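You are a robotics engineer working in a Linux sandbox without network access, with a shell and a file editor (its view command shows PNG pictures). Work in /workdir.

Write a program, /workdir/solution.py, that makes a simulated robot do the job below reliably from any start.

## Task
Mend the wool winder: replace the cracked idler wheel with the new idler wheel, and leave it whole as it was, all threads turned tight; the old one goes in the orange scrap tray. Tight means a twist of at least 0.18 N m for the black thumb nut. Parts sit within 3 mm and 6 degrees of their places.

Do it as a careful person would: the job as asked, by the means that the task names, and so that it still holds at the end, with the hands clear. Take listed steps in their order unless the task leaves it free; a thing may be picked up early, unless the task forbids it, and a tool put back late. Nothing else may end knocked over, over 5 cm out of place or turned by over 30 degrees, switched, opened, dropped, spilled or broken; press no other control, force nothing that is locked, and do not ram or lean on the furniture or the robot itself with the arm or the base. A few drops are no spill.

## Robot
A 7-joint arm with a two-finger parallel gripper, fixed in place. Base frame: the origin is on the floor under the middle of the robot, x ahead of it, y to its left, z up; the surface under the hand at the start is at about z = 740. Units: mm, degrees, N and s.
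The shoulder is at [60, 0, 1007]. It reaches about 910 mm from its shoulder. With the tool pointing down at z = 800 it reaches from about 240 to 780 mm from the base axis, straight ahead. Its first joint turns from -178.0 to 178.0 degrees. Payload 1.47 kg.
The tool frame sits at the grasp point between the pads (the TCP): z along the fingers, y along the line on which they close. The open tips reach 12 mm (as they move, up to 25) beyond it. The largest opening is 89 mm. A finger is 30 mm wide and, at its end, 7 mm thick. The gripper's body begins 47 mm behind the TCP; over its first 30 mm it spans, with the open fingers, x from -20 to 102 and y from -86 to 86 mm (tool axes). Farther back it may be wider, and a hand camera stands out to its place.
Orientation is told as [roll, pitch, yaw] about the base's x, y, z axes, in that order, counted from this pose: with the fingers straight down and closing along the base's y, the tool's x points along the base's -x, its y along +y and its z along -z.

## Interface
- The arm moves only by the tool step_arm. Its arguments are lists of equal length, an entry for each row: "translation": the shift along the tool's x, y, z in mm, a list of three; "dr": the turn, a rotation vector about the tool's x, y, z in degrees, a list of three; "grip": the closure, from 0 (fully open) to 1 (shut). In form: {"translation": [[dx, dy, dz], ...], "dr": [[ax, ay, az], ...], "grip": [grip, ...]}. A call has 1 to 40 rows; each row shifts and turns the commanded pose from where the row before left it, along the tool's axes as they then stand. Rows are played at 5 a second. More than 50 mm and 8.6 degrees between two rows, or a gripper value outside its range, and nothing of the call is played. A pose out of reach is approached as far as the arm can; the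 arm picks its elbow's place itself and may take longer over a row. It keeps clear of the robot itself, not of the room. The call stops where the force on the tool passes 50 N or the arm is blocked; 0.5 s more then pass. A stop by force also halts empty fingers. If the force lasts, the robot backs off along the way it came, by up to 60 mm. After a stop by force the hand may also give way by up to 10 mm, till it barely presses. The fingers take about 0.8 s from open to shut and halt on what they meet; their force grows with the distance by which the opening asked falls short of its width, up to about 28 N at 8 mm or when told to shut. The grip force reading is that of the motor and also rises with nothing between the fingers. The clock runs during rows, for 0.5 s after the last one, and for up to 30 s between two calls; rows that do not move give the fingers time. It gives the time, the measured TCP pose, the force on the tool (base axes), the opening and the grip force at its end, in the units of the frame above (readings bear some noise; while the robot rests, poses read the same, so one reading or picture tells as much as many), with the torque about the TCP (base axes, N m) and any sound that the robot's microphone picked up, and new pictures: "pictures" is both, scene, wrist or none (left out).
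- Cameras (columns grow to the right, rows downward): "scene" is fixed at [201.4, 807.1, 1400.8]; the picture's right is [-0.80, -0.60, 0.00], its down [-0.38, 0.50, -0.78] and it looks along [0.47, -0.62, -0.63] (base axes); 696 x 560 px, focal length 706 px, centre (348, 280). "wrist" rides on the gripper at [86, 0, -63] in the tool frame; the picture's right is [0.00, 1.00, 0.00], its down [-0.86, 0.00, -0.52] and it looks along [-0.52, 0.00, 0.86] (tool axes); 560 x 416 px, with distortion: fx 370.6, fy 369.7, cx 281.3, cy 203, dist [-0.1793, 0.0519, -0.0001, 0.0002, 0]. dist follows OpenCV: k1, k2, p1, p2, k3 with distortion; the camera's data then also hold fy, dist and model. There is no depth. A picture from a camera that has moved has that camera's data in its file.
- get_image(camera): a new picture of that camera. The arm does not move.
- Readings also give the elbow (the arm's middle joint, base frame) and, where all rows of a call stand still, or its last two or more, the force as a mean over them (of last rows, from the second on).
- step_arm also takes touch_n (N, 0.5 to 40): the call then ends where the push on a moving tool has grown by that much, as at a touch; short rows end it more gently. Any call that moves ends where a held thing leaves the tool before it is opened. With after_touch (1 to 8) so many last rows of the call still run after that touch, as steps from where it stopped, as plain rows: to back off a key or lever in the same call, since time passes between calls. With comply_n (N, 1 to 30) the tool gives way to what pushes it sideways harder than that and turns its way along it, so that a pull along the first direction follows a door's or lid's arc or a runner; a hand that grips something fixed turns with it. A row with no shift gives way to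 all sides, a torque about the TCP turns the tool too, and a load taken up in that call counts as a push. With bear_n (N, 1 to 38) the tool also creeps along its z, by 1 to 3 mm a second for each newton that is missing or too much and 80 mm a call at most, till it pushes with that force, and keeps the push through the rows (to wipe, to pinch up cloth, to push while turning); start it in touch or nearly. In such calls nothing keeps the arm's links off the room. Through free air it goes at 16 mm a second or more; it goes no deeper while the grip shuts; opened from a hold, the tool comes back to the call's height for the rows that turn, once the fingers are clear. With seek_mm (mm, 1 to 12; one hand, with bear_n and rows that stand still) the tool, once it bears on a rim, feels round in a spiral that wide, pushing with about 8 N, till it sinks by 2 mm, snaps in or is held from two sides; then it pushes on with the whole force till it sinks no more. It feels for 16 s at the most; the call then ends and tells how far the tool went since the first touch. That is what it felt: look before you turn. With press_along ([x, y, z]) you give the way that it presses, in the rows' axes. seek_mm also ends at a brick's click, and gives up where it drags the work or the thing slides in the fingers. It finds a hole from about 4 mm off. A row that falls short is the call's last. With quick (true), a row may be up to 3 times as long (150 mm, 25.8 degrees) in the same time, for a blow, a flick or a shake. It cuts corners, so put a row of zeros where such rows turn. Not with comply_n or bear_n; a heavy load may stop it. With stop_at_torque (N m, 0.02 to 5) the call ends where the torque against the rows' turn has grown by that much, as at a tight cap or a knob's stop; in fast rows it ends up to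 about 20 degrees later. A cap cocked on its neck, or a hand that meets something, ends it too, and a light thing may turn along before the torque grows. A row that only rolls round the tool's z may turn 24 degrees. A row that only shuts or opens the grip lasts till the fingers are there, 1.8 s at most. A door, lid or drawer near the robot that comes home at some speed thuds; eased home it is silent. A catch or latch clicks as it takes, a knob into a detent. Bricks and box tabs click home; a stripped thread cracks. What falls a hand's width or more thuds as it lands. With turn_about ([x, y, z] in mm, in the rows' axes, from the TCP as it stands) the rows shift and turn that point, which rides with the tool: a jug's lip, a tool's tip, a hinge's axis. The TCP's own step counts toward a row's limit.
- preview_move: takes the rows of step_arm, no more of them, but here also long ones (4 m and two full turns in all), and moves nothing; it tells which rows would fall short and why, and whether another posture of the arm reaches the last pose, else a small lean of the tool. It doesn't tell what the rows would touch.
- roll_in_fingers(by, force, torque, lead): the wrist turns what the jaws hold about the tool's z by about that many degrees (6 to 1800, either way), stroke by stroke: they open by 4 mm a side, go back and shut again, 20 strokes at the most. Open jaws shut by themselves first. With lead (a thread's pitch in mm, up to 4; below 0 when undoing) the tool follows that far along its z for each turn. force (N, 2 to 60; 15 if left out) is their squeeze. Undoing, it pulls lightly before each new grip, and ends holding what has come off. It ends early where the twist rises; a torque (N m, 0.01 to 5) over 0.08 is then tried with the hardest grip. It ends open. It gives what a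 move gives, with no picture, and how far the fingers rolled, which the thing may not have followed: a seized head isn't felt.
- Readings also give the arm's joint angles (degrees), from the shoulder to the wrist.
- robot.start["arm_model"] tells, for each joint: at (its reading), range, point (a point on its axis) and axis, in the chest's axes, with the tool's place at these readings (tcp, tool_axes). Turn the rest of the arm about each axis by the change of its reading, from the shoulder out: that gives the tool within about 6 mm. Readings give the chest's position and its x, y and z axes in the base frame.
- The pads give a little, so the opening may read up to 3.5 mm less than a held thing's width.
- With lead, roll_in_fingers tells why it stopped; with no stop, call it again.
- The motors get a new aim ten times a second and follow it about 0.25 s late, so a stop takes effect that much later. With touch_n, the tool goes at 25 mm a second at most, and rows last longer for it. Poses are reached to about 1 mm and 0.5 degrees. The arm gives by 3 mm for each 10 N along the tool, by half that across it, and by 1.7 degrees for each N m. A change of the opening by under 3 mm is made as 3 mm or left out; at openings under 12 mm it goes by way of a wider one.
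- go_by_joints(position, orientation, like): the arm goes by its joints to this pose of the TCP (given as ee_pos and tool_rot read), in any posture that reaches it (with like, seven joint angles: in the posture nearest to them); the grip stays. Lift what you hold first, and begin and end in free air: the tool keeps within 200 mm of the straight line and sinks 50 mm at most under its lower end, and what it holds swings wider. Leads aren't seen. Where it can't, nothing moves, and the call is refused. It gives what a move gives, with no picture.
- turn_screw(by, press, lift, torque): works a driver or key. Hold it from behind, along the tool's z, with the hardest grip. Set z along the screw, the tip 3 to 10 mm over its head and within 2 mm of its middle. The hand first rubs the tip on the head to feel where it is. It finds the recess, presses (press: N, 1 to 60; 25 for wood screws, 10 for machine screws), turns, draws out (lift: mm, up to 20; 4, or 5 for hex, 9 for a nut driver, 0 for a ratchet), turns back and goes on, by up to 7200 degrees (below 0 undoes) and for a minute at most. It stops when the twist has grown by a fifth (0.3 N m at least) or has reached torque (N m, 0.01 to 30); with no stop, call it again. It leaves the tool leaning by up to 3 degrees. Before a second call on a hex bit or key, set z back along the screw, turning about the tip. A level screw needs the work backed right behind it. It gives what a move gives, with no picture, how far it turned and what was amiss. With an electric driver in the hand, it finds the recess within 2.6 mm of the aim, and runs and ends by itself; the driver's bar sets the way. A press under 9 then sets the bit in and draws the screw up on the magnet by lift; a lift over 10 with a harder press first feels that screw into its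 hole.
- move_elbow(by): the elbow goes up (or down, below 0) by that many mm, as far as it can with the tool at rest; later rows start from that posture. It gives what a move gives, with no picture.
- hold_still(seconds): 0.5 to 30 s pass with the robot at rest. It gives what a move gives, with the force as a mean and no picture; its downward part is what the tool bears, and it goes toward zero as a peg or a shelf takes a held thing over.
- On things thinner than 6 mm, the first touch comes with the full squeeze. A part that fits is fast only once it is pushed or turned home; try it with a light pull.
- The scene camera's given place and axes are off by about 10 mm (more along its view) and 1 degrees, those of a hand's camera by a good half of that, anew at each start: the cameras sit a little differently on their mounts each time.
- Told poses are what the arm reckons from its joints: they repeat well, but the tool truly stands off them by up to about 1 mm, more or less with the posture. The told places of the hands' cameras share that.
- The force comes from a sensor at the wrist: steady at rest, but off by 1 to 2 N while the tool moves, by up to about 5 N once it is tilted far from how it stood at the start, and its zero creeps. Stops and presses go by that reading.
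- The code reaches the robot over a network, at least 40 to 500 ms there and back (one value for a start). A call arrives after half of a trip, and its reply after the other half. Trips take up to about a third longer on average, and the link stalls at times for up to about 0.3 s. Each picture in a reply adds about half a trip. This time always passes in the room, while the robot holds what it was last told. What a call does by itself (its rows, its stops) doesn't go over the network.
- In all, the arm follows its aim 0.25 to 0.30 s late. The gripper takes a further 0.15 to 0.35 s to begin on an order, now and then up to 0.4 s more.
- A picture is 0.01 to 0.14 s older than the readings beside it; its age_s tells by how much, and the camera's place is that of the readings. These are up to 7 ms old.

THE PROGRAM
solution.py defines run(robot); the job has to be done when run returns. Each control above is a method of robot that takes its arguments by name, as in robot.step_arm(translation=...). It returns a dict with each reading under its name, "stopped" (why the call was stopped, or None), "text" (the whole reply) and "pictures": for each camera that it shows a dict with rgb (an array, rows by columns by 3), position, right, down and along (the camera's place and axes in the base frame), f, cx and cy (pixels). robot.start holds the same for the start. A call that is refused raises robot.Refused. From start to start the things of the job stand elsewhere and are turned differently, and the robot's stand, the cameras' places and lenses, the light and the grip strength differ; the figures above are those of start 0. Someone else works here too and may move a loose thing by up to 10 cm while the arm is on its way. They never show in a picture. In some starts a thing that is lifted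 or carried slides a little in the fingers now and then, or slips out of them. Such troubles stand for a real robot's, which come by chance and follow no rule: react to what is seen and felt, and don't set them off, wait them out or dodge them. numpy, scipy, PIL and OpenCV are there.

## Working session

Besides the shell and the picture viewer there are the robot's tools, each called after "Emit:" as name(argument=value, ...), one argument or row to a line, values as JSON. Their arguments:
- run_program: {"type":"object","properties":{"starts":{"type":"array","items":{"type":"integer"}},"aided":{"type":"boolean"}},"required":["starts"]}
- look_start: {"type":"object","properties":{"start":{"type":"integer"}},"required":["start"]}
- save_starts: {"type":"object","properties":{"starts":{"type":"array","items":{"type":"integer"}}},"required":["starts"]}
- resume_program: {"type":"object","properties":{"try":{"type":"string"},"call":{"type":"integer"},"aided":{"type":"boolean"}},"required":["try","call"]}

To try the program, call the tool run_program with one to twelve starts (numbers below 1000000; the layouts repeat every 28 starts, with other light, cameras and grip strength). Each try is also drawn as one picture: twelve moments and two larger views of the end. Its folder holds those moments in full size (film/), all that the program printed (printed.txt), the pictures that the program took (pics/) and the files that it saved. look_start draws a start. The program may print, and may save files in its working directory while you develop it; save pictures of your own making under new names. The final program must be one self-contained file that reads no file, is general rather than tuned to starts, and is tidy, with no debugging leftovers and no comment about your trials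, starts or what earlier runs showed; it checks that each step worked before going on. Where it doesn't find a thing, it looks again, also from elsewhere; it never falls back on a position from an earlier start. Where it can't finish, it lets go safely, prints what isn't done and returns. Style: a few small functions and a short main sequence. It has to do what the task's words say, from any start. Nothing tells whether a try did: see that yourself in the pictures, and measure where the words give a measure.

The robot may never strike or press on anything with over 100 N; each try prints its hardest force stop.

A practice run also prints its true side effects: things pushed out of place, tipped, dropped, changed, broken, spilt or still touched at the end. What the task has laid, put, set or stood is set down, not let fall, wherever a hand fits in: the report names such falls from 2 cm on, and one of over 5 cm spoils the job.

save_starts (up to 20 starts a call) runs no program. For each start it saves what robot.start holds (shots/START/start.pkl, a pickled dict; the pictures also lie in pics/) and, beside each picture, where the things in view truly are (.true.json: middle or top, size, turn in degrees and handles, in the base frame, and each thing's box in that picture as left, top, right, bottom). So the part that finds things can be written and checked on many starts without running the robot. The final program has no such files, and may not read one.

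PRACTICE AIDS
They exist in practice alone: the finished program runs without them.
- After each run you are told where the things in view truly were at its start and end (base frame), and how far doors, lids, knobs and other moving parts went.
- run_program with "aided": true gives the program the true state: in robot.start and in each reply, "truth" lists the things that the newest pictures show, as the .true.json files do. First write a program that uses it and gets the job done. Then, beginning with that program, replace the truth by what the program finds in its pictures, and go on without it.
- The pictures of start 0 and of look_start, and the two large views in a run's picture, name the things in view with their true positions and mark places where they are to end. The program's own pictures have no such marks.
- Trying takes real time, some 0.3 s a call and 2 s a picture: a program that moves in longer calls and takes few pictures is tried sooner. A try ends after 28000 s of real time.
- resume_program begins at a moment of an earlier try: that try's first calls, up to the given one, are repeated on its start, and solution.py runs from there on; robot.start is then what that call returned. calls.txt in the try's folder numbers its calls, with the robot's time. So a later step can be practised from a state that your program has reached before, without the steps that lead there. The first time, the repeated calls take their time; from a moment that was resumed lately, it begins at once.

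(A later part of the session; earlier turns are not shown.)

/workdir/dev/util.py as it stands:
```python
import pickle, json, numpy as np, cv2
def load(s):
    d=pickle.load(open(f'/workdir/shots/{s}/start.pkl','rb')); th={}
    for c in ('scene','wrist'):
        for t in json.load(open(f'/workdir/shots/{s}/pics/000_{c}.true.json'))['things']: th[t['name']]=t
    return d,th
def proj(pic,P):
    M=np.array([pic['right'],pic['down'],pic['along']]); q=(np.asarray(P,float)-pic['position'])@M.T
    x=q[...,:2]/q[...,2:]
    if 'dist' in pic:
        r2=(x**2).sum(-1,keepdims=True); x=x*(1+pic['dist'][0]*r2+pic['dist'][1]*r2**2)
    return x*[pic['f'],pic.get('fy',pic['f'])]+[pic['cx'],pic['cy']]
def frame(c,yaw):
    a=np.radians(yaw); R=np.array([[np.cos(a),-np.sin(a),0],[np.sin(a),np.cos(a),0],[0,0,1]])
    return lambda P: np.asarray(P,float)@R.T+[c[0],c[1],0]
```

View /workdir/tmp/a.png

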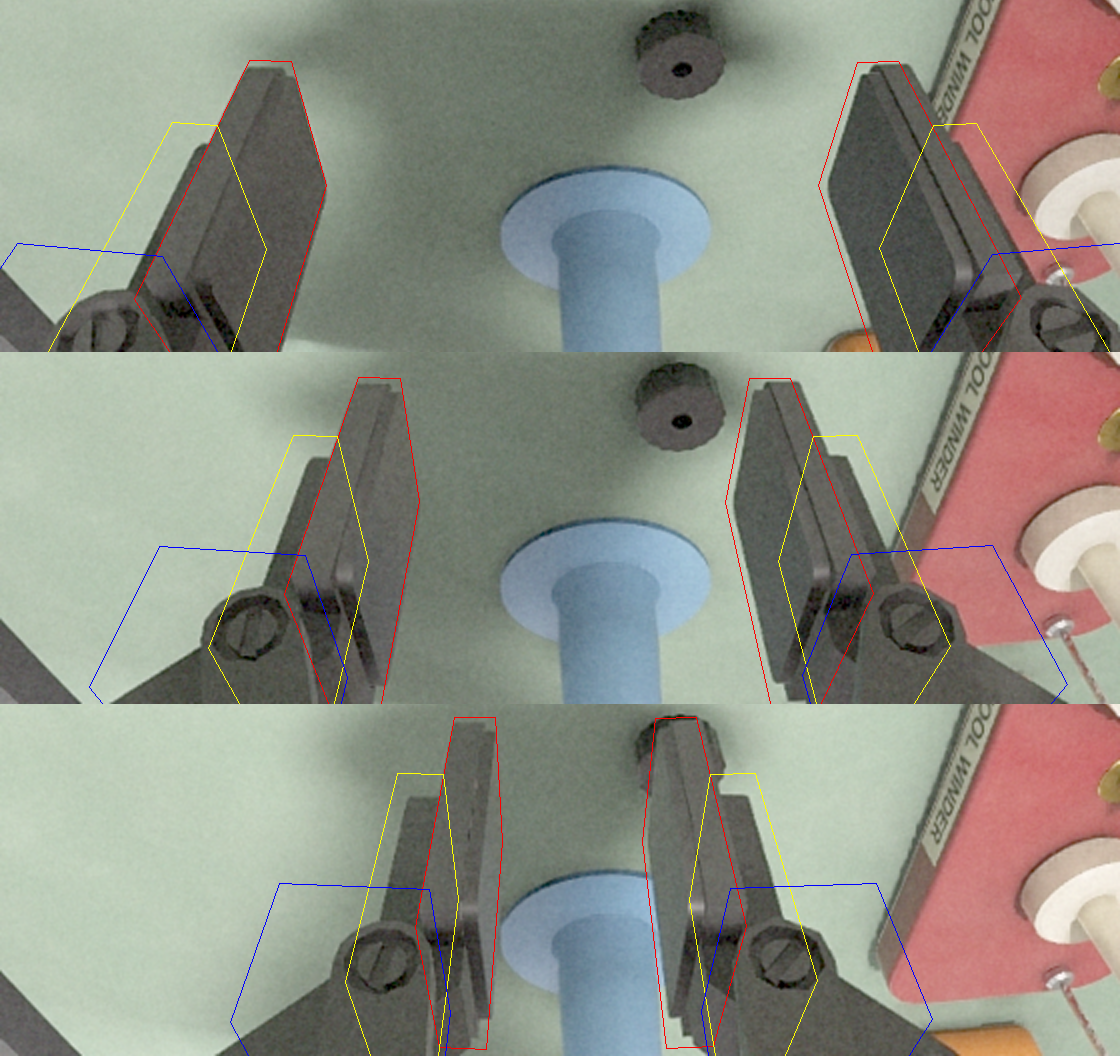

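```bash
cd /workdir; mkdir -p src; cat > src/a_geometry.py <<'E'
"""Mends the wool winder: takes off cone, thumb nut and guard, swaps the idler wheel and builds it up again.

Lengths are in mm, angles in degrees, and poses are 4 x 4 matrices in the base frame.
"""
from dataclasses import dataclass
from itertools import product

import cv2
import numpy as np
from scipy.ndimage import gaussian_filter1d
from scipy.optimize import least_squares
from scipy.spatial.transform import Rotation

TABLE = 740.0
UP = np.array([0.0, 0.0, 1.0])
FINGERS_DOWN = np.diag([-1.0, 1.0, -1.0, 1.0])
inv, norm = np.linalg.inv, np.linalg.norm


# ------------------------------------------------------------------ poses

def pose(shift=(0, 0, 0), turn=(0, 0, 0)):
    """The pose with this origin and this rotation vector."""
    matrix = np.eye(4)
    matrix[:3, :3] = Rotation.from_rotvec(turn, degrees=True).as_matrix()
    matrix[:3, 3] = shift
    return matrix


def turn_of(matrix):
    return Rotation.from_matrix(matrix[:3, :3]).as_rotvec(degrees=True)


def apply(matrix, points):
    return np.asarray(points, float) @ matrix[:3, :3].T + matrix[:3, 3]


def raised(matrix, height):
    return pose(height * UP) @ matrix


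def wrapped(angle):
    return (angle + 180) % 360 - 180


def bearing(vector):
    return np.degrees(np.arctan2(vector[1], vector[0]))


def swing(start, end):
    """The rotation vector that takes one unit vector to another by the shortest way."""
    axis = np.cross(start, end)
    return axis / max(norm(axis), 1e-9) * np.degrees(np.arctan2(norm(axis), start @ end))


def grid(centre, reach, step):
    """The table points within reach of a centre."""
    ticks = np.arange(-(reach // step), reach // step + 1) * step
    offsets = np.array([(x, y, 0.0) for x in ticks for y in ticks])
    return offsets[norm(offsets, axis=1) <= reach] + [centre[0], centre[1], TABLE]


E
cat > src/b_things.py <<'E'
# ------------------------------------------------------------------ the things of the job

def rings(*profile, box=(0, 0), x=0.0, count=48):
    """Points on rings (radius, height), drawn round a rectangle of these half sides that is centred at x."""
    angles = (np.arange(count) + 0.5) * 2 * np.pi / count
    out = np.stack([np.cos(angles), np.sin(angles)], axis=1)
    middle = np.sign(out) * box + [x, 0]
    return np.concatenate([np.c_[middle + radius * out, np.full(count, height)] for radius, height in profile])


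def strip(*corners, count=8):
    """Points along the lines from corner to corner."""
    return np.concatenate([np.linspace(a, b, count) for a, b in zip(corners, corners[1:])])


def frame(half_x, half_y, height):
    return strip(*[(half_x * x, half_y * y, height) for x, y in ((1, 1), (-1, 1), (-1, -1), (1, -1), (1, 1))])


def marks(*profile, x=0.0):
    return rings(*profile, x=x, count=12)


@dataclass
class Block:
    """An upright prism with round corners; with a floor it is an open dish."""
    radius: float
    top: float
    centre: tuple = (0, 0)
    box: tuple = (0, 0)
    floor: float = None

    def distance(self, points):
        corner = np.abs(points[..., :2] - self.centre) - self.box
        side = norm(np.maximum(corner, 0), axis=-1) + np.minimum(corner.max(axis=-1), 0) - self.radius
        height = points[..., 2]
        above = np.maximum(height - self.top, -height)
        solid = np.hypot(np.maximum(side, 0), np.maximum(above, 0)) + np.minimum(np.maximum(side, above), 0)
        return solid if self.floor is None else np.maximum(solid, np.minimum(-side - 5, height - self.floor))


class Easel:
    """The leaflet's leaning board and its foot, with a margin all round."""

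    @staticmethod
    def distance(points):
        x, y, z = np.moveaxis(points, -1, 0)
        return np.max([np.abs(x) - 210, 0.451 * z - 0.892 * (y + 97), y + 0.2 * z - 97, z - 265], axis=0) - 10


@dataclass(eq=False)
class Thing:
    """Marks (points, colour) serve the search, outlines (points, colour) the exact fit, blocks the planning."""
    name: str
    marks: list
    outlines: list
    blocks: list
    yaws: range = range(1)


@dataclass(eq=False)
class Part(Thing):
    """A round part with its origin in its foot."""
    radius: float = 0
    height: float = 0
    width: float = 0      # where it is gripped
    tips: float = 0       # height of the fingertips over its foot
    seat: tuple = ()      # place of its foot on the winder
    post: float = 58      # height of the post that it goes on


def wheel(name, hub, tyre):
    return Part(name,
                [(marks((9, 14), (14, 14)), hub), (marks((22, 14)), tyre), (marks((17.5, 14)), "edge")],
                [(rings((17.6, 14)), hub), (rings((5.4, 14)), None), (rings((26, 1.5), (26, 12.5)), tyre)],
                [Block(26, 14)], radius=26, height=14, width=52, tips=2.5, seat=(0, 0, 23))


CRANK_X, SPINDLE_X = -74.5, 48.5
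WINDER = Thing(
    "wool winder",
    [(np.r_[strip((-30, 47, 21), (115, 47, 21)), strip((-30, -47, 21), (115, -47, 21)),
            strip((115, -35, 21), (115, 35, 21), count=4)], "red"),
     (marks((15, 37), (38, 37), x=CRANK_X), "pale"), (frame(150, 76, 0), "green")],
    [(rings((22.5, 0), (22.5, 20), (21.5, 21), box=(107.2, 33.2)), "red"),
     (rings((48, 23), (48, 36.2), x=CRANK_X), "pale"), (rings((22, 23), (22, 35), x=SPINDLE_X), "plain")],
    [Block(22, 21, box=(108, 34)), Block(48, 37, (CRANK_X, 0)), Block(22, 35, (SPINDLE_X, 0)),
     Block(8, 87, (SPINDLE_X, 0)), Block(4, 58), Block(10, 103, (112, 30))],
    yaws=range(0, 360, 15))
TRAY = Thing(
    "orange scrap tray",
    [(frame(55, 45, 25), "orange"), (frame(35, 30, 10), "orange"), (frame(85, 75, 10), "green")],
    [(rings((13, 0), (13, 30), box=(51.5, 41.5)), "orange")],
    [Block(13, 30, box=(52, 42), floor=4)], yaws=range(0, 180, 15))
DISH = Thing(
    "spares dish",
    [(frame(44, 44, 4), "pale"), (frame(68, 68, 0), "green")],
    [(rings((16, 0), (16, 8), box=(39, 39)), "pale")],
    [Block(16, 8, box=(39, 39), floor=4)], yaws=range(0, 90, 15))
BOARD = np.array([(-210, -97, 0), (210, -97, 0), (210, 37, 265), (-210, 37, 265)], float)
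LEAFLET = Thing(
    "leaflet",
    [(strip((-195, 30, 250), (-195, -89, 15), (195, -89, 15), (195, 30, 250), (-195, 30, 250)), "paper"),
     (strip((-190, -112, 0), (190, -112, 0), count=16), "green"),
     (np.r_[strip((-228, -110, 0), (-228, -80, 30)), strip((228, -110, 0), (228, -80, 30))], "green"),
     (np.concatenate([strip((-180, y, 2 * y + 194), (180, y, 2 * y + 194)) for y in (-80, -50, -20, 10)]), "paper")],
    [], [Easel], yaws=range(0, 360, 10))
CONE = Part(
    "blue winding cone",
    [(marks((32, 4)), "blue"), (marks((8, 45), (8, 85)), "blue"), (marks((52, 2)), "no blue")],
    [(rings((41.2, 0), (41.2, 4)), "blue"), (rings((19, 15), (15.5, 86), (13, 89)), "blue")],
    [Block(42, 8), Block(20, 89)], radius=42, height=89, width=36, tips=37, seat=(SPINDLE_X, 0, 66), post=87)
NUT = Part(
    "black thumb nut",
    [(marks((6, 13), (10, 13)), "black"), (marks((13.5, 13)), "edge"), (marks((24, 7)), "no black")],
    [(rings((13.5, 0), (13.5, 12.5)), "black"), (rings((3, 13)), None)],
    [Block(14, 13)], radius=14, height=13, width=27, tips=2, seat=(0, 0, 46))
GUARD = Part(
    "wheel guard",
    [(marks((12, 8), (22, 8)), "plain"), (marks((28.5, 8)), "edge"), (marks((3.6, 8)), "edge"),
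     (marks((14, 8), (20, 8)), "no edge")],
    [(rings((28.2, 7.6)), "plain"), (rings((3.6, 8)), None)],
    [Block(29, 8)], radius=29, height=8, width=58, tips=1.2, seat=(0, 0, 38))
OLD_WHEEL = wheel("cracked idler wheel", "plain", "brown")
NEW_WHEEL = wheel("new idler wheel", "yellow", "black")


E
cat > src/c_vision.py <<'E'
# ------------------------------------------------------------------ pictures

def ramp(value, low, high):
    return np.clip((value - low) / (high - low), 0, 1)


def balanced(rgb):
    """The picture with its colour cast and exposure evened out on the green table top."""
    rgb = rgb.astype(np.float32) / 255
    hue, sat, val = cv2.split(cv2.cvtColor(rgb, cv2.COLOR_RGB2HSV))
    table = (hue > 70) & (hue < 185) & (sat > 0.1) & (val > 0.25)
    if table.mean() < 0.02:
        return rgb
    table &= val >= np.median(val[table])
    return rgb * (np.array([0.56, 0.66, 0.56]) / np.median(rgb[table], axis=0)).astype(np.float32)


def colour_masks(rgb):
    """For each colour name, how well each pixel matches it, from 0 to 1."""
    hue, sat, val = cv2.split(cv2.cvtColor(cv2.GaussianBlur(rgb, (0, 0), 1.0), cv2.COLOR_RGB2HSV))

    def tint(middle, spread, least):
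        return ramp(np.abs(wrapped(hue - middle)), spread + 5, spread - 5) * ramp(sat, 0.7 * least, 1.3 * least)

    masks = {"green": tint(125, 45, 0.085), "red": tint(-2, 16, 0.25), "orange": tint(26, 14, 0.55),
             "yellow": tint(54, 14, 0.27), "blue": tint(208, 22, 0.2),
             "brown": tint(30, 16, 0.2) * ramp(sat, 0.65, 0.55)}
    masks["plain"] = (1 - masks["green"]) * ramp(sat, 0.32, 0.2)
    masks["pale"] = masks["plain"] * ramp(val, 0.35, 0.55)
    masks["paper"] = (1 - masks["green"]) * ramp(val, 0.15, 0.3)
    masks["black"] = np.maximum(masks["plain"] * ramp(val, 0.7, 0.3), ramp(val, 0.14, 0.08))
    smooth = cv2.GaussianBlur(np.sqrt(rgb), (0, 0), 1.2)
    slope = np.hypot(norm(np.gradient(smooth, axis=0), axis=2), norm(np.gradient(smooth, axis=1), axis=2))
    masks["edge"] = cv2.dilate(ramp(slope, 0.008, 0.025), np.ones((3, 3), np.uint8))
    masks.update({"no " + name: 1 - mask for name, mask in masks.items()})
    return masks


def pixels(image, at):
    """The image's values at these places; zero outside it."""
    at = at.astype(np.float32)
    return cv2.remap(image, at[..., 0], at[..., 1], cv2.INTER_LINEAR)


class View:
    """A picture and its camera; mount is the camera's true pose within its told one."""

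    def __init__(self, picture, mount=np.eye(4)):
        self.told = pose(picture["position"])
        self.told[:3, :3] = Rotation.from_matrix(np.array([picture[k] for k in ("right", "down", "along")]).T).as_matrix()
        self.mount = mount
        self.focus = np.array([picture["f"], picture.get("fy", picture["f"])])
        self.centre = np.array([picture["cx"], picture["cy"]])
        self.bend = picture.get("dist", (0, 0))[:2]
        rgb = balanced(picture["rgb"])
        self.tones, self.masks = np.sqrt(rgb), colour_masks(rgb)
        self.shown = np.pad(np.ones(np.subtract(rgb.shape[:2], 6), np.float32), 3)

    def rays(self, points):
        local = apply(inv(self.told @ self.mount), points)
        return np.clip(local[..., :2] / np.maximum(local[..., 2:], 1e-3), -3, 3)

    def project(self, points):
        rays = self.rays(points)
        square = (rays ** 2).sum(axis=-1, keepdims=True)
        return rays * (1 + self.bend[0] * square + self.bend[1] * square ** 2) * self.focus + self.centre

    def rim(self, points, count=72):
        """Evenly spaced places on a convex solid's silhouette, as weights of its points."""
        rays = self.rays(points).astype(np.float32)
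        hull = cv2.convexHull(rays, returnPoints=False)[:, 0]
        hull = np.r_[hull, hull[0]]
        length = np.r_[0, np.cumsum(norm(np.diff(rays[hull], axis=0), axis=1) + 1e-9)]
        place = np.interp(np.linspace(0, length[-1], count, endpoint=False), length, np.arange(len(hull)))
        corner, share = place.astype(int), place[:, None] % 1
        weights = np.eye(len(points))
        return weights[hull[corner]] * (1 - share) + weights[hull[corner + 1]] * share

    def hide(self, points, margin=2):
        """Leaves out what a convex solid covers."""
        outline = self.project(self.rim(points) @ points).round().astype(np.int32)
        cv2.fillPoly(self.shown, [outline], 0)
        cv2.polylines(self.shown, [outline], True, 0, 2 * margin)

    def share(self, points, colour, unseen=0.3):
        """For each row of points, the share that shows this colour."""
        at = self.project(points)
        shown = pixels(self.shown, at)
        return (pixels(self.masks[colour], at) * shown + unseen * (1 - shown)).mean(axis=-1)

    def edges(self, points, colour, reach):
        """Looks across a solid's silhouette for its edge: the silhouette, the normals, the edge, seen, found."""
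        rim = self.rim(points) @ points
        at = self.project(rim)
        along = np.roll(at, -1, axis=0) - np.roll(at, 1, axis=0)
        normals = along[:, ::-1] * [1, -1] / np.maximum(norm(along, axis=1, keepdims=True), 1e-9)
        normals *= np.sign(((at - at.mean(axis=0)) * normals).sum())
        steps = np.arange(-reach - 3, reach + 3.1, 0.25)
        lines = at[:, None] + steps[:, None] * normals[:, None]
        slope = 4 * norm(gaussian_filter1d(pixels(self.tones, lines), 3, axis=1, order=1), axis=2)[:, 12:-12]
        if colour:
            match = pixels(self.masks[colour], lines)
            slope *= match[:, :-24] * (1 - 0.7 * match[:, 24:])
        best = slope.argmax(axis=1)
        seen = pixels(self.shown, lines[:, 12:-12]).min(axis=1) > 0.5
        found = seen & (slope.max(axis=1) > 0.006) & (best > 0) & (best < slope.shape[1] - 1)
        return rim, normals, at + steps[best + 12, None] * normals, seen, found


def likeness(views, thing, centres, yaw):
    """How much it looks as if the thing stood at each of these centres, from 0 to 1."""
    shares = [np.mean([view.share(centres[:, None] + apply(pose(turn=yaw * UP), points), colour) for view in views],
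                      axis=0) for points, colour in thing.marks]
    return np.prod(np.add(shares, 0.02), axis=0) ** (1 / len(shares))


def search(views, thing, centres, step):
    """The thing's best pose near these centres, which lie a step apart, and its likeness there."""
    yaws, turn = thing.yaws, thing.yaws.step * (len(thing.yaws) > 1)
    for _ in range(3):
        scores = np.array([likeness(views, thing, centres, yaw) for yaw in yaws])
        row, column = np.unravel_index(scores.argmax(), scores.shape)
        centre, yaw = centres[column], yaws[row]
        step, turn = step / 3, turn / 3
        centres = grid(centre, 4.5 * step, step) + (centre[2] - TABLE) * UP
        yaws = np.unique(yaw + turn * np.arange(-3, 4))
    return pose(centre, yaw * UP), scores.max()


def fit(views, thing, guess, spread, reaches=(8, 4, 2.5, 2), mount_spread=None):
    """Fits the thing's outlines to the edges in the views; gives its pose and the share of its outline that fits.

    spread tells how far it may lie from the guess, along and about the guess's axes. With mount_spread
    the camera's mount is fitted too, and left in the views.
    """
    spreads = np.r_[spread, np.zeros(6) if mount_spread is None else mount_spread]
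    free = np.flatnonzero(spreads)
    mounts = [view.mount for view in views]

    def placed(values):
        change = np.zeros(12)
        change[free] = values * spreads[free]
        for view, mount in zip(views, mounts):
            view.mount = mount @ pose(change[6:9], change[9:]) if mount_spread else mount
        return guess @ pose(change[:3], change[3:6])

    def misses(values):
        move = placed(values) @ inv(current)
        return np.concatenate([((view.project(apply(move, rim[found])) - edge[found]) * normals[found]).sum(axis=1)
                               for view, (rim, normals, edge, _, found) in sightings] + [values])

    values = np.zeros(len(free))
    for reach in reaches:
        current = placed(values)
        sightings = [(view, view.edges(apply(current, points), colour, reach))
                     for view in views for points, colour in thing.outlines]
        values = least_squares(misses, values, loss="cauchy", f_scale=reach / 4, max_nfev=12).x
    fitting = (np.abs(misses(values)[:-len(free)]) < 1.2).sum()
    return placed(values), fitting / max(sum(edges[3].sum() for _, edges in sightings), 40)


E
cat > tmp/t1.py <<'E'
import sys,time; sys.path.insert(0,'dev')
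import util
exec(open('src/a_geometry.py').read()+open('src/b_things.py').read()+open('src/c_vision.py').read())
np.set_printoptions(precision=1,suppress=True,linewidth=170)
out={}
for s in range(40):
    d,th=util.load(s); t0=time.time(); v=View(d['pictures']['scene'])
    W,sw=search([v],WINDER,grid((60,0),900,20),20)
    Lf,sl=search([v],LEAFLET,grid(W[:3,3],450,24),24)
    v.hide(apply(Lf,BOARD))
    T,st=search([v],TRAY,grid(W[:3,3],600,20),20)
    N,sn=search([v],NEW_WHEEL,grid(W[:3,3],600,8)+4*UP,8)
    D,sd=search([v],DISH,grid(N[:3,3],100,10),10)
    b=th['wool winder base']; e=W[:2,3]-b['centre'][:2]; l=th.get('winder leaflet')
    loc=inv(W)@Lf
    print(s,'W %.2f'%sw,e,'%.0f'%wrapped(bearing(W[:,0])-b['yaw']),'T %.2f'%st,T[:2,3]-th['orange scrap tray inside']['top'][:2]-e,'%.0f'%((bearing(T[:,0])-th['orange scrap tray inside']['yaw']+90)%180-90),'N %.2f'%sn,N[:2,3]-th['new idler wheel']['centre'][:2]-e,'D %.2f'%sd,'L %.2f'%sl,loc[:2,3].round(),'%.0f'%bearing(loc[:,0]),(Lf[:2,3]-l['centre'][:2]-e,round(wrapped(bearing(Lf[:,0])-l['yaw']))) if l else '','%.1fs'%(time.time()-t0))
    out[s]=(Lf[:2,3]-e,bearing(Lf[:,0]))
import pickle; pickle.dump(out,open('tmp/leaf.pkl','wb'))
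E
python3 tmp/t1.py
```

```text
0 W 0.84 [ 5.  -1.9] 0 T 0.96 [-7. 11.] -89 N 1.02 [-5.   5.6] D 0.98 L 0.93 [434.   5.] 97  2.1s
1 W 0.84 [ 14.4 -16.4] 0 T 1.02 [  7.8 -11.2] 1 N 1.01 [-6.8 10. ] D 1.02 L 0.99 [-142.  188.] 4  2.1s
2 W 0.79 [-7.1 13.8] -1 T 0.99 [-0.8 -6.4] -2 N 1.00 [  0.8 -11.4] D 0.99 L 0.95 [-46. 108.] -85  2.5s
3 W 0.85 [-10.2  13.9] -0 T 0.60 [ -2.4 -33.7] 1 N 0.85 [-5.  -9.7] D 0.95 L 1.02 [ 36. 239.] -16  2.4s
4 W 0.85 [12.2 -9.8] 1 T 0.90 [-21.8  13.2] -17 N 0.89 [-8.7  7.8] D 1.02 L 0.94 [-43. 140.] -83  2.3s
5 W 0.82 [ 3.2 -3.1] -1 T 0.96 [-6.  16.2] -90 N 0.78 [ 511.8 -425. ] D 0.35 L 0.92 [-185.   30.] -88  2.2s
6 W 0.88 [ 1.1 -8.8] 1 T 0.92 [-4.3 -2.1] -14 N 0.98 [-6. 10.] D 1.02 L 0.90 [98. 66.] 20  2.1s
7 W 0.79 [ 17.6 -52.8] -1 T 0.95 [-27.  -12.6] -1 N 0.89 [-8.4 22.7] D 1.02 L 0.99 [ 58. 218.] 9  1.9s
8 W 0.74 [ 4.1 19.7] 0 T 0.96 [-4.7  0.6] -4 N 0.74 [-14.9  -0.3] D 1.02 L 1.01 [-83. 214.] 19  1.9s
9 W 0.85 [-27.9  -8.2] -3 T 0.68 [-0.9 -2.6] -1 N 0.93 [-0.6 -9. ] D 1.02 L 0.99 [ 21. 210.] -10  2.0s
10 W 0.82 [ 41.4 -25.7] 1 T 0.96 [ -2.1 -15. ] 0 N 0.95 [-10.9  10.9] D 1.02 L 0.93 [ 90. 202.] -23  2.6s
11 W 0.92 [ 19.8 -18. ] -2 T 0.67 [  5.6 -12.2] -88 N 0.84 [8.4 7.1] D 1.02 L 1.02 [184. 177.] -11 (array([-9.7,  4. ]), 0) 2.1s
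12 W 0.81 [-14.7 -12. ] -1 T 0.74 [-1.2  8.7] 5 N 0.84 [-2.   6.3] D 1.02 L 1.00 [-133.  218.] 10  2.2s
13 W 0.84 [-22.4  28.6] -1 T 0.99 [5.8 2.4] 2 N 1.01 [-3.1 -9.7] D 0.87 L 0.92 [ -8. 189.] 1  3.6s
14 W 0.80 [  7.6 -63.3] 1 T 0.83 [17.7  1.3] 87 N 0.86 [  7.  -13.8] D 0.98 L 0.88 [-222.  330.] -54  3.4s
15 W 0.69 [10.8 24. ] -3 T 0.63 [ 1.2 30.7] 57 N 0.82 [5.6 2.1] D 0.94 L 0.93 [97. -5.] -16 (array([ 46.3, 229.7]), 0) 3.4s
16 W 0.89 [ 3.3 15.6] 1 T 1.02 [ 3.1 -1.6] 3 N 0.80 [ 711.1 -263.7] D 0.34 L 0.98 [-59. 199.] 9  3.4s
17 W 0.80 [-34.4  31.1] -2 T 0.95 [-6.1 20.1] 5 N 0.69 [  3.2 -15.3] D 1.00 L 0.93 [ 391. -179.] 78  3.0s
18 W 0.86 [-13.3  14.2] 3 T 0.97 [  1.  -15.7] -4 N 1.01 [ 2.7 -6.3] D 1.00 L 0.97 [ 92. 222.] -21 (array([4. , 1.7]), -4) 3.0s
19 W 0.85 [ 0.3 -3.6] 2 T 0.96 [-2.   5.1] 1 N 1.02 [3.2 1.8] D 0.98 L 1.02 [-66. 203.] 11  3.0s
20 W 0.80 [ 2.1 -5. ] -1 T 0.90 [  5.3 -17.9] 3 N 0.77 [-0.1  7.9] D 0.96 L 1.00 [-59. 186.] 8 (array([-9. , -9.3]), 1) 3.0s
21 W 0.75 [-18.2   0.9] -3 T 0.94 [-10.    8.7] -32 N 1.01 [ 2.  -7.9] D 1.02 L 0.95 [-20. 213.] 5  3.3s
22 W 0.85 [-35.6  -6.4] 1 T 0.80 [5.2 3. ] -89 N 0.87 [10.8 -2.6] D 1.02 L 0.90 [ 60. 106.] 89 (array([ 74.7, 105.3]), 92) 4.5s
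23 W 0.72 [37.2 21.2] 1 T 0.90 [-5.8 -5.4] 19 N 0.93 [-8.4 21.4] D 0.93 L 0.88 [-405.  106.] -105 (array([ 207.7, -387.7]), -90) 3.8s
24 W 0.89 [-11.9  14.9] -1 T 0.60 [  3.2 -34.4] -6 N 0.86 [  1.8 -11. ] D 1.02 L 1.02 [151. 203.] -21  2.5s
25 W 0.79 [ 7.3 12.6] 3 T 0.92 [ 2.  -7.6] 5 N 0.95 [-8.3 -6.9] D 1.02 L 1.00 [ 13. 233.] 12  2.0s
26 W 0.85 [  8.8 -20. ] -0 T 0.61 [-18.2   6.6] -90 N 0.94 [-1.2 -9.4] D 1.02 L 1.00 [ 18. 228.] -18  3.5s
27 W 0.75 [ 1.8 -2.8] -3 T 0.96 [  8.4 -10.4] 0 N 1.02 [ 2.3 -7.9] D 1.02 L 0.93 [432.  66.] 97  3.0s
28 W 0.81 [  2.8 -10.8] 4 T 1.02 [-0.3  6.6] 1 N 1.01 [-2.3  4.7] D 1.02 L 0.87 [384.  52.] 83  3.1s
29 W 0.86 [ 32.2 -16.4] -1 T 1.02 [ 7.8 -9. ] 1 N 0.94 [-9.4  2.9] D 1.02 L 0.99 [-139.  182.] 7  2.9s
30 W 0.81 [ 6.2 -6.2] -7 T 1.01 [-0.8 -2. ] -2 N 1.01 [ 3.4 -2.6] D 1.02 L 0.95 [-54. 108.] -76  3.5s
31 W 0.84 [-1.3 25. ] -0 T 0.68 [ -0.2 -42.6] -89 N 0.82 [-6.8 -5.2] D 1.02 L 1.02 [ 42. 237.] -14  3.9s
32 W 0.73 [-34.4 -25.3] 3 T 0.52 [ -8.4 -26.8] -88 N 0.89 [  9.1 -44.7] D 0.95 L 0.94 [122.  -3.] -18  2.2s
33 W 0.85 [ 9.9 16.9] 0 T 0.96 [-3.8 14. ] -88 N 1.02 [-7.3 -0.1] D 0.95 L 0.99 [-69. 196.] 11  3.2s
34 W 0.82 [-10.   14.7] -6 T 0.90 [-4.3 -7.8] 4 N 0.79 [-11.3  -6.8] D 1.02 L 0.93 [ 83. 211.] -10  2.2s
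35 W 0.86 [-13.6  20.6] 1 T 0.97 [-4.8 16.3] -5 N 1.02 [-1.3 -8.4] D 0.91 L 1.02 [ -7. 228.] -4  2.0s
36 W 0.91 [-13.7 -13.7] -3 T 1.02 [ 4.2 -3.9] -1 N 0.98 [0.2 6.8] D 1.02 L 1.02 [-100.  204.] 20  2.5s
37 W 0.84 [-3.4 -1.6] 0 T 0.96 [-7.6 10.8] 89 N 0.94 [-5.9  3.4] D 1.02 L 0.96 [ 25. 200.] -17  2.0s
38 W 0.68 [39.2 52.1] -124 T 0.94 [-33.2 -41.7] 17 N 0.89 [-16.2 -62. ] D 0.80 L 0.96 [ -9. -10.] 125  2.1s
39 W 0.83 [ 8.7 -4.7] -2 T 0.96 [  7.8 -12.2] 0 N 0.91 [2.2 4.4] D 1.02 L 0.97 [166. 173.] -14 (array([ -1.7, -12. ]), -3) 2.7s
```

```bash
cd /workdir && ls -la . src dev tmp runs && cat src/a_geometry.py && cat src/b_things.py
```

```text
.:
total 44
drwxr-xr-x  9 agent agent 4096 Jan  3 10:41 .
drwxr-xr-x 22 root  root  4096 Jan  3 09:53 ..
drwxr-xr-x  2 agent agent 4096 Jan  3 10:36 dev
drwxr-xr-x  2 agent agent 4096 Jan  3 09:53 pics
drwxr-xr-x  9 agent agent 4096 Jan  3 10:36 runs
drwxr-xr-x 42 agent agent 4096 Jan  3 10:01 shots
-rw-r--r--  1 agent agent 4321 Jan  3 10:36 solution.py
drwxr-xr-x  2 agent agent 4096 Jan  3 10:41 src
drwxr-xr-x  3 agent agent 4096 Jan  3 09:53 start0
drwxr-xr-x  2 agent agent 4096 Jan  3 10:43 tmp

dev:
total 56
drwxr-xr-x 2 agent agent 4096 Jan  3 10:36 .
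drwxr-xr-x 9 agent agent 4096 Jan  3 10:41 ..
-rw-r--r-- 1 agent agent 2375 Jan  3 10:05 base.py
-rw-r--r-- 1 agent agent  844 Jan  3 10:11 common.py
-rw-r--r-- 1 agent agent 1101 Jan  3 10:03 e1.py
-rw-r--r-- 1 agent agent 1498 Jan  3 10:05 e2.py
-rw-r--r-- 1 agent agent 1626 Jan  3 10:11 e3.py
-rw-r--r-- 1 agent agent 1285 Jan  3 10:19 e4.py
-rw-r--r-- 1 agent agent 1160 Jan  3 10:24 e5.py
-rw-r--r-- 1 agent agent 1028 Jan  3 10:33 e6.py
-rw-r--r-- 1 agent agent   25 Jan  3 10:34 e7.py
-rw-r--r-- 1 agent agent 1102 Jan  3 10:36 e8.py
-rw-r--r-- 1 agent agent  643 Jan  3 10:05 mont.py
-rw-r--r-- 1 agent agent  768 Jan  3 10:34 util.py

runs:
total 36
drwxr-xr-x 9 agent agent 4096 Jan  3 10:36 .
drwxr-xr-x 9 agent agent 4096 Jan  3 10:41 ..
drwxr-xr-x 4 agent agent 4096 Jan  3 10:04 003_start0
drwxr-xr-x 4 agent agent 4096 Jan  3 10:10 004_start0
drwxr-xr-x 4 agent agent 4096 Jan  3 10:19 005_start0
drwxr-xr-x 4 agent agent 4096 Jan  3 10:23 006_start0
drwxr-xr-x 4 agent agent 4096 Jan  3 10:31 007_start0
drwxr-xr-x 4 agent agent 4096 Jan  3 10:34 008_start0
drwxr-xr-x 4 agent agent 4096 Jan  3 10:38 009_start0

src:
total 28
drwxr-xr-x 2 agent agent 4096 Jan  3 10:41 .
drwxr-xr-x 9 agent agent 4096 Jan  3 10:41 ..
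-rw-r--r-- 1 agent agent 1827 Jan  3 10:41 a_geometry.py
-rw-r--r-- 1 agent agent 5702 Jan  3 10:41 b_things.py
-rw-r--r-- 1 agent agent 8166 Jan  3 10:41 c_vision.py

tmp:
total 16828
drwxr-xr-x 2 agent agent    4096 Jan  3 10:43 .
drwxr-xr-x 9 agent agent    4096 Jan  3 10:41 ..
-rw-r--r-- 1 agent agent 1562131 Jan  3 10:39 a.png
-rw-r--r-- 1 agent agent    1342 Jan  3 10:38 cls.py
-rw-r--r-- 1 agent agent    2141 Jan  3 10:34 col.py
-rw-r--r-- 1 agent agent     817 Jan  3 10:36 geo.py
-rw-r--r-- 1 agent agent    2893 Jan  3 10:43 leaf.pkl
-rw-r--r-- 1 agent agent     646 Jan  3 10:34 lf.py
-rw-r--r-- 1 agent agent     176 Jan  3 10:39 m0.npy
-rw-r--r-- 1 agent agent 3123127 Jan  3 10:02 m_scene0.png
-rw-r--r-- 1 agent agent 3213629 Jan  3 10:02 m_scene1.png
-rw-r--r-- 1 agent agent 3147677 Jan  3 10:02 m_scene2.png
-rw-r--r-- 1 agent agent 1979113 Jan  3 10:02 m_wrist0.png
-rw-r--r-- 1 agent agent 2154511 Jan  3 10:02 m_wrist1.png
-rw-r--r-- 1 agent agent 1944460 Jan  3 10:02 m_wrist2.png
-rw-r--r-- 1 agent agent     900 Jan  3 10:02 mont.py
-rw-r--r-- 1 agent agent    5596 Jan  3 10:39 shape.py
-rw-r--r-- 1 agent agent    1246 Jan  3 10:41 t1.py
-rw-r--r-- 1 agent agent    1369 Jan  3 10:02 tab.py
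-rw-r--r-- 1 agent agent   34428 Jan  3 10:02 truth.txt
"""Mends the wool winder: takes off cone, thumb nut and guard, swaps the idler wheel and builds it up again.

Lengths are in mm, angles in degrees, and poses are 4 x 4 matrices in the base frame.
"""
from dataclasses import dataclass
from itertools import product

import cv2
import numpy as np
from scipy.ndimage import gaussian_filter1d
from scipy.optimize import least_squares
from scipy.spatial.transform import Rotation

TABLE = 740.0
UP = np.array([0.0, 0.0, 1.0])
FINGERS_DOWN = np.diag([-1.0, 1.0, -1.0, 1.0])
inv, norm = np.linalg.inv, np.linalg.norm


# ------------------------------------------------------------------ poses

def pose(shift=(0, 0, 0), turn=(0, 0, 0)):
    """The pose with this origin and this rotation vector."""
    matrix = np.eye(4)
    matrix[:3, :3] = Rotation.from_rotvec(turn, degrees=True).as_matrix()
    matrix[:3, 3] = shift
    return matrix


def turn_of(matrix):
    return Rotation.from_matrix(matrix[:3, :3]).as_rotvec(degrees=True)


def apply(matrix, points):
    return np.asarray(points, float) @ matrix[:3, :3].T + matrix[:3, 3]


def raised(matrix, height):
    return pose(height * UP) @ matrix


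def wrapped(angle):
    return (angle + 180) % 360 - 180


def bearing(vector):
    return np.degrees(np.arctan2(vector[1], vector[0]))


def swing(start, end):
    """The rotation vector that takes one unit vector to another by the shortest way."""
    axis = np.cross(start, end)
    return axis / max(norm(axis), 1e-9) * np.degrees(np.arctan2(norm(axis), start @ end))


def grid(centre, reach, step):
    """The table points within reach of a centre."""
    ticks = np.arange(-(reach // step), reach // step + 1) * step
    offsets = np.array([(x, y, 0.0) for x in ticks for y in ticks])
    return offsets[norm(offsets, axis=1) <= reach] + [centre[0], centre[1], TABLE]


# ------------------------------------------------------------------ the things of the job

def rings(*profile, box=(0, 0), x=0.0, count=48):
    """Points on rings (radius, height), drawn round a rectangle of these half sides that is centred at x."""
    angles = (np.arange(count) + 0.5) * 2 * np.pi / count
    out = np.stack([np.cos(angles), np.sin(angles)], axis=1)
    middle = np.sign(out) * box + [x, 0]
    return np.concatenate([np.c_[middle + radius * out, np.full(count, height)] for radius, height in profile])


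def strip(*corners, count=8):
    """Points along the lines from corner to corner."""
    return np.concatenate([np.linspace(a, b, count) for a, b in zip(corners, corners[1:])])


def frame(half_x, half_y, height):
    return strip(*[(half_x * x, half_y * y, height) for x, y in ((1, 1), (-1, 1), (-1, -1), (1, -1), (1, 1))])


def marks(*profile, x=0.0):
    return rings(*profile, x=x, count=12)


@dataclass
class Block:
    """An upright prism with round corners; with a floor it is an open dish."""
    radius: float
    top: float
    centre: tuple = (0, 0)
    box: tuple = (0, 0)
    floor: float = None

    def distance(self, points):
        corner = np.abs(points[..., :2] - self.centre) - self.box
        side = norm(np.maximum(corner, 0), axis=-1) + np.minimum(corner.max(axis=-1), 0) - self.radius
        height = points[..., 2]
        above = np.maximum(height - self.top, -height)
        solid = np.hypot(np.maximum(side, 0), np.maximum(above, 0)) + np.minimum(np.maximum(side, above), 0)
        return solid if self.floor is None else np.maximum(solid, np.minimum(-side - 5, height - self.floor))


class Easel:
    """The leaflet's leaning board and its foot, with a margin all round."""

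    @staticmethod
    def distance(points):
        x, y, z = np.moveaxis(points, -1, 0)
        return np.max([np.abs(x) - 210, 0.451 * z - 0.892 * (y + 97), y + 0.2 * z - 97, z - 265], axis=0) - 10


@dataclass(eq=False)
class Thing:
    """Marks (points, colour) serve the search, outlines (points, colour) the exact fit, blocks the planning."""
    name: str
    marks: list
    outlines: list
    blocks: list
    yaws: range = range(1)


@dataclass(eq=False)
class Part(Thing):
    """A round part with its origin in its foot."""
    radius: float = 0
    height: float = 0
    width: float = 0      # where it is gripped
    tips: float = 0       # height of the fingertips over its foot
    seat: tuple = ()      # place of its foot on the winder
    post: float = 58      # height of the post that it goes on


def wheel(name, hub, tyre):
    return Part(name,
                [(marks((9, 14), (14, 14)), hub), (marks((22, 14)), tyre), (marks((17.5, 14)), "edge")],
                [(rings((17.6, 14)), hub), (rings((5.4, 14)), None), (rings((26, 1.5), (26, 12.5)), tyre)],
                [Block(26, 14)], radius=26, height=14, width=52, tips=2.5, seat=(0, 0, 23))


CRANK_X, SPINDLE_X = -74.5, 48.5
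WINDER = Thing(
    "wool winder",
    [(np.r_[strip((-30, 47, 21), (115, 47, 21)), strip((-30, -47, 21), (115, -47, 21)),
            strip((115, -35, 21), (115, 35, 21), count=4)], "red"),
     (marks((15, 37), (38, 37), x=CRANK_X), "pale"), (frame(150, 76, 0), "green")],
    [(rings((22.5, 0), (22.5, 20), (21.5, 21), box=(107.2, 33.2)), "red"),
     (rings((48, 23), (48, 36.2), x=CRANK_X), "pale"), (rings((22, 23), (22, 35), x=SPINDLE_X), "plain")],
    [Block(22, 21, box=(108, 34)), Block(48, 37, (CRANK_X, 0)), Block(22, 35, (SPINDLE_X, 0)),
     Block(8, 87, (SPINDLE_X, 0)), Block(4, 58), Block(10, 103, (112, 30))],
    yaws=range(0, 360, 15))
TRAY = Thing(
    "orange scrap tray",
    [(frame(55, 45, 25), "orange"), (frame(35, 30, 10), "orange"), (frame(85, 75, 10), "green")],
    [(rings((13, 0), (13, 30), box=(51.5, 41.5)), "orange")],
    [Block(13, 30, box=(52, 42), floor=4)], yaws=range(0, 180, 15))
DISH = Thing(
    "spares dish",
    [(frame(44, 44, 4), "pale"), (frame(68, 68, 0), "green")],
    [(rings((16, 0), (16, 8), box=(39, 39)), "pale")],
    [Block(16, 8, box=(39, 39), floor=4)], yaws=range(0, 90, 15))
BOARD = np.array([(-210, -97, 0), (210, -97, 0), (210, 37, 265), (-210, 37, 265)], float)
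LEAFLET = Thing(
    "leaflet",
    [(strip((-195, 30, 250), (-195, -89, 15), (195, -89, 15), (195, 30, 250), (-195, 30, 250)), "paper"),
     (strip((-190, -112, 0), (190, -112, 0), count=16), "green"),
     (np.r_[strip((-228, -110, 0), (-228, -80, 30)), strip((228, -110, 0), (228, -80, 30))], "green"),
     (np.concatenate([strip((-180, y, 2 * y + 194), (180, y, 2 * y + 194)) for y in (-80, -50, -20, 10)]), "paper")],
    [], [Easel], yaws=range(0, 360, 10))
CONE = Part(
    "blue winding cone",
    [(marks((32, 4)), "blue"), (marks((8, 45), (8, 85)), "blue"), (marks((52, 2)), "no blue")],
    [(rings((41.2, 0), (41.2, 4)), "blue"), (rings((19, 15), (15.5, 86), (13, 89)), "blue")],
    [Block(42, 8), Block(20, 89)], radius=42, height=89, width=36, tips=37, seat=(SPINDLE_X, 0, 66), post=87)
NUT = Part(
    "black thumb nut",
    [(marks((6, 13), (10, 13)), "black"), (marks((13.5, 13)), "edge"), (marks((24, 7)), "no black")],
    [(rings((13.5, 0), (13.5, 12.5)), "black"), (rings((3, 13)), None)],
    [Block(14, 13)], radius=14, height=13, width=27, tips=2, seat=(0, 0, 46))
GUARD = Part(
    "wheel guard",
    [(marks((12, 8), (22, 8)), "plain"), (marks((28.5, 8)), "edge"), (marks((3.6, 8)), "edge"),
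     (marks((14, 8), (20, 8)), "no edge")],
    [(rings((28.2, 7.6)), "plain"), (rings((3.6, 8)), None)],
    [Block(29, 8)], radius=29, height=8, width=58, tips=1.2, seat=(0, 0, 38))
OLD_WHEEL = wheel("cracked idler wheel", "plain", "brown")
NEW_WHEEL = wheel("new idler wheel", "yellow", "black")
```

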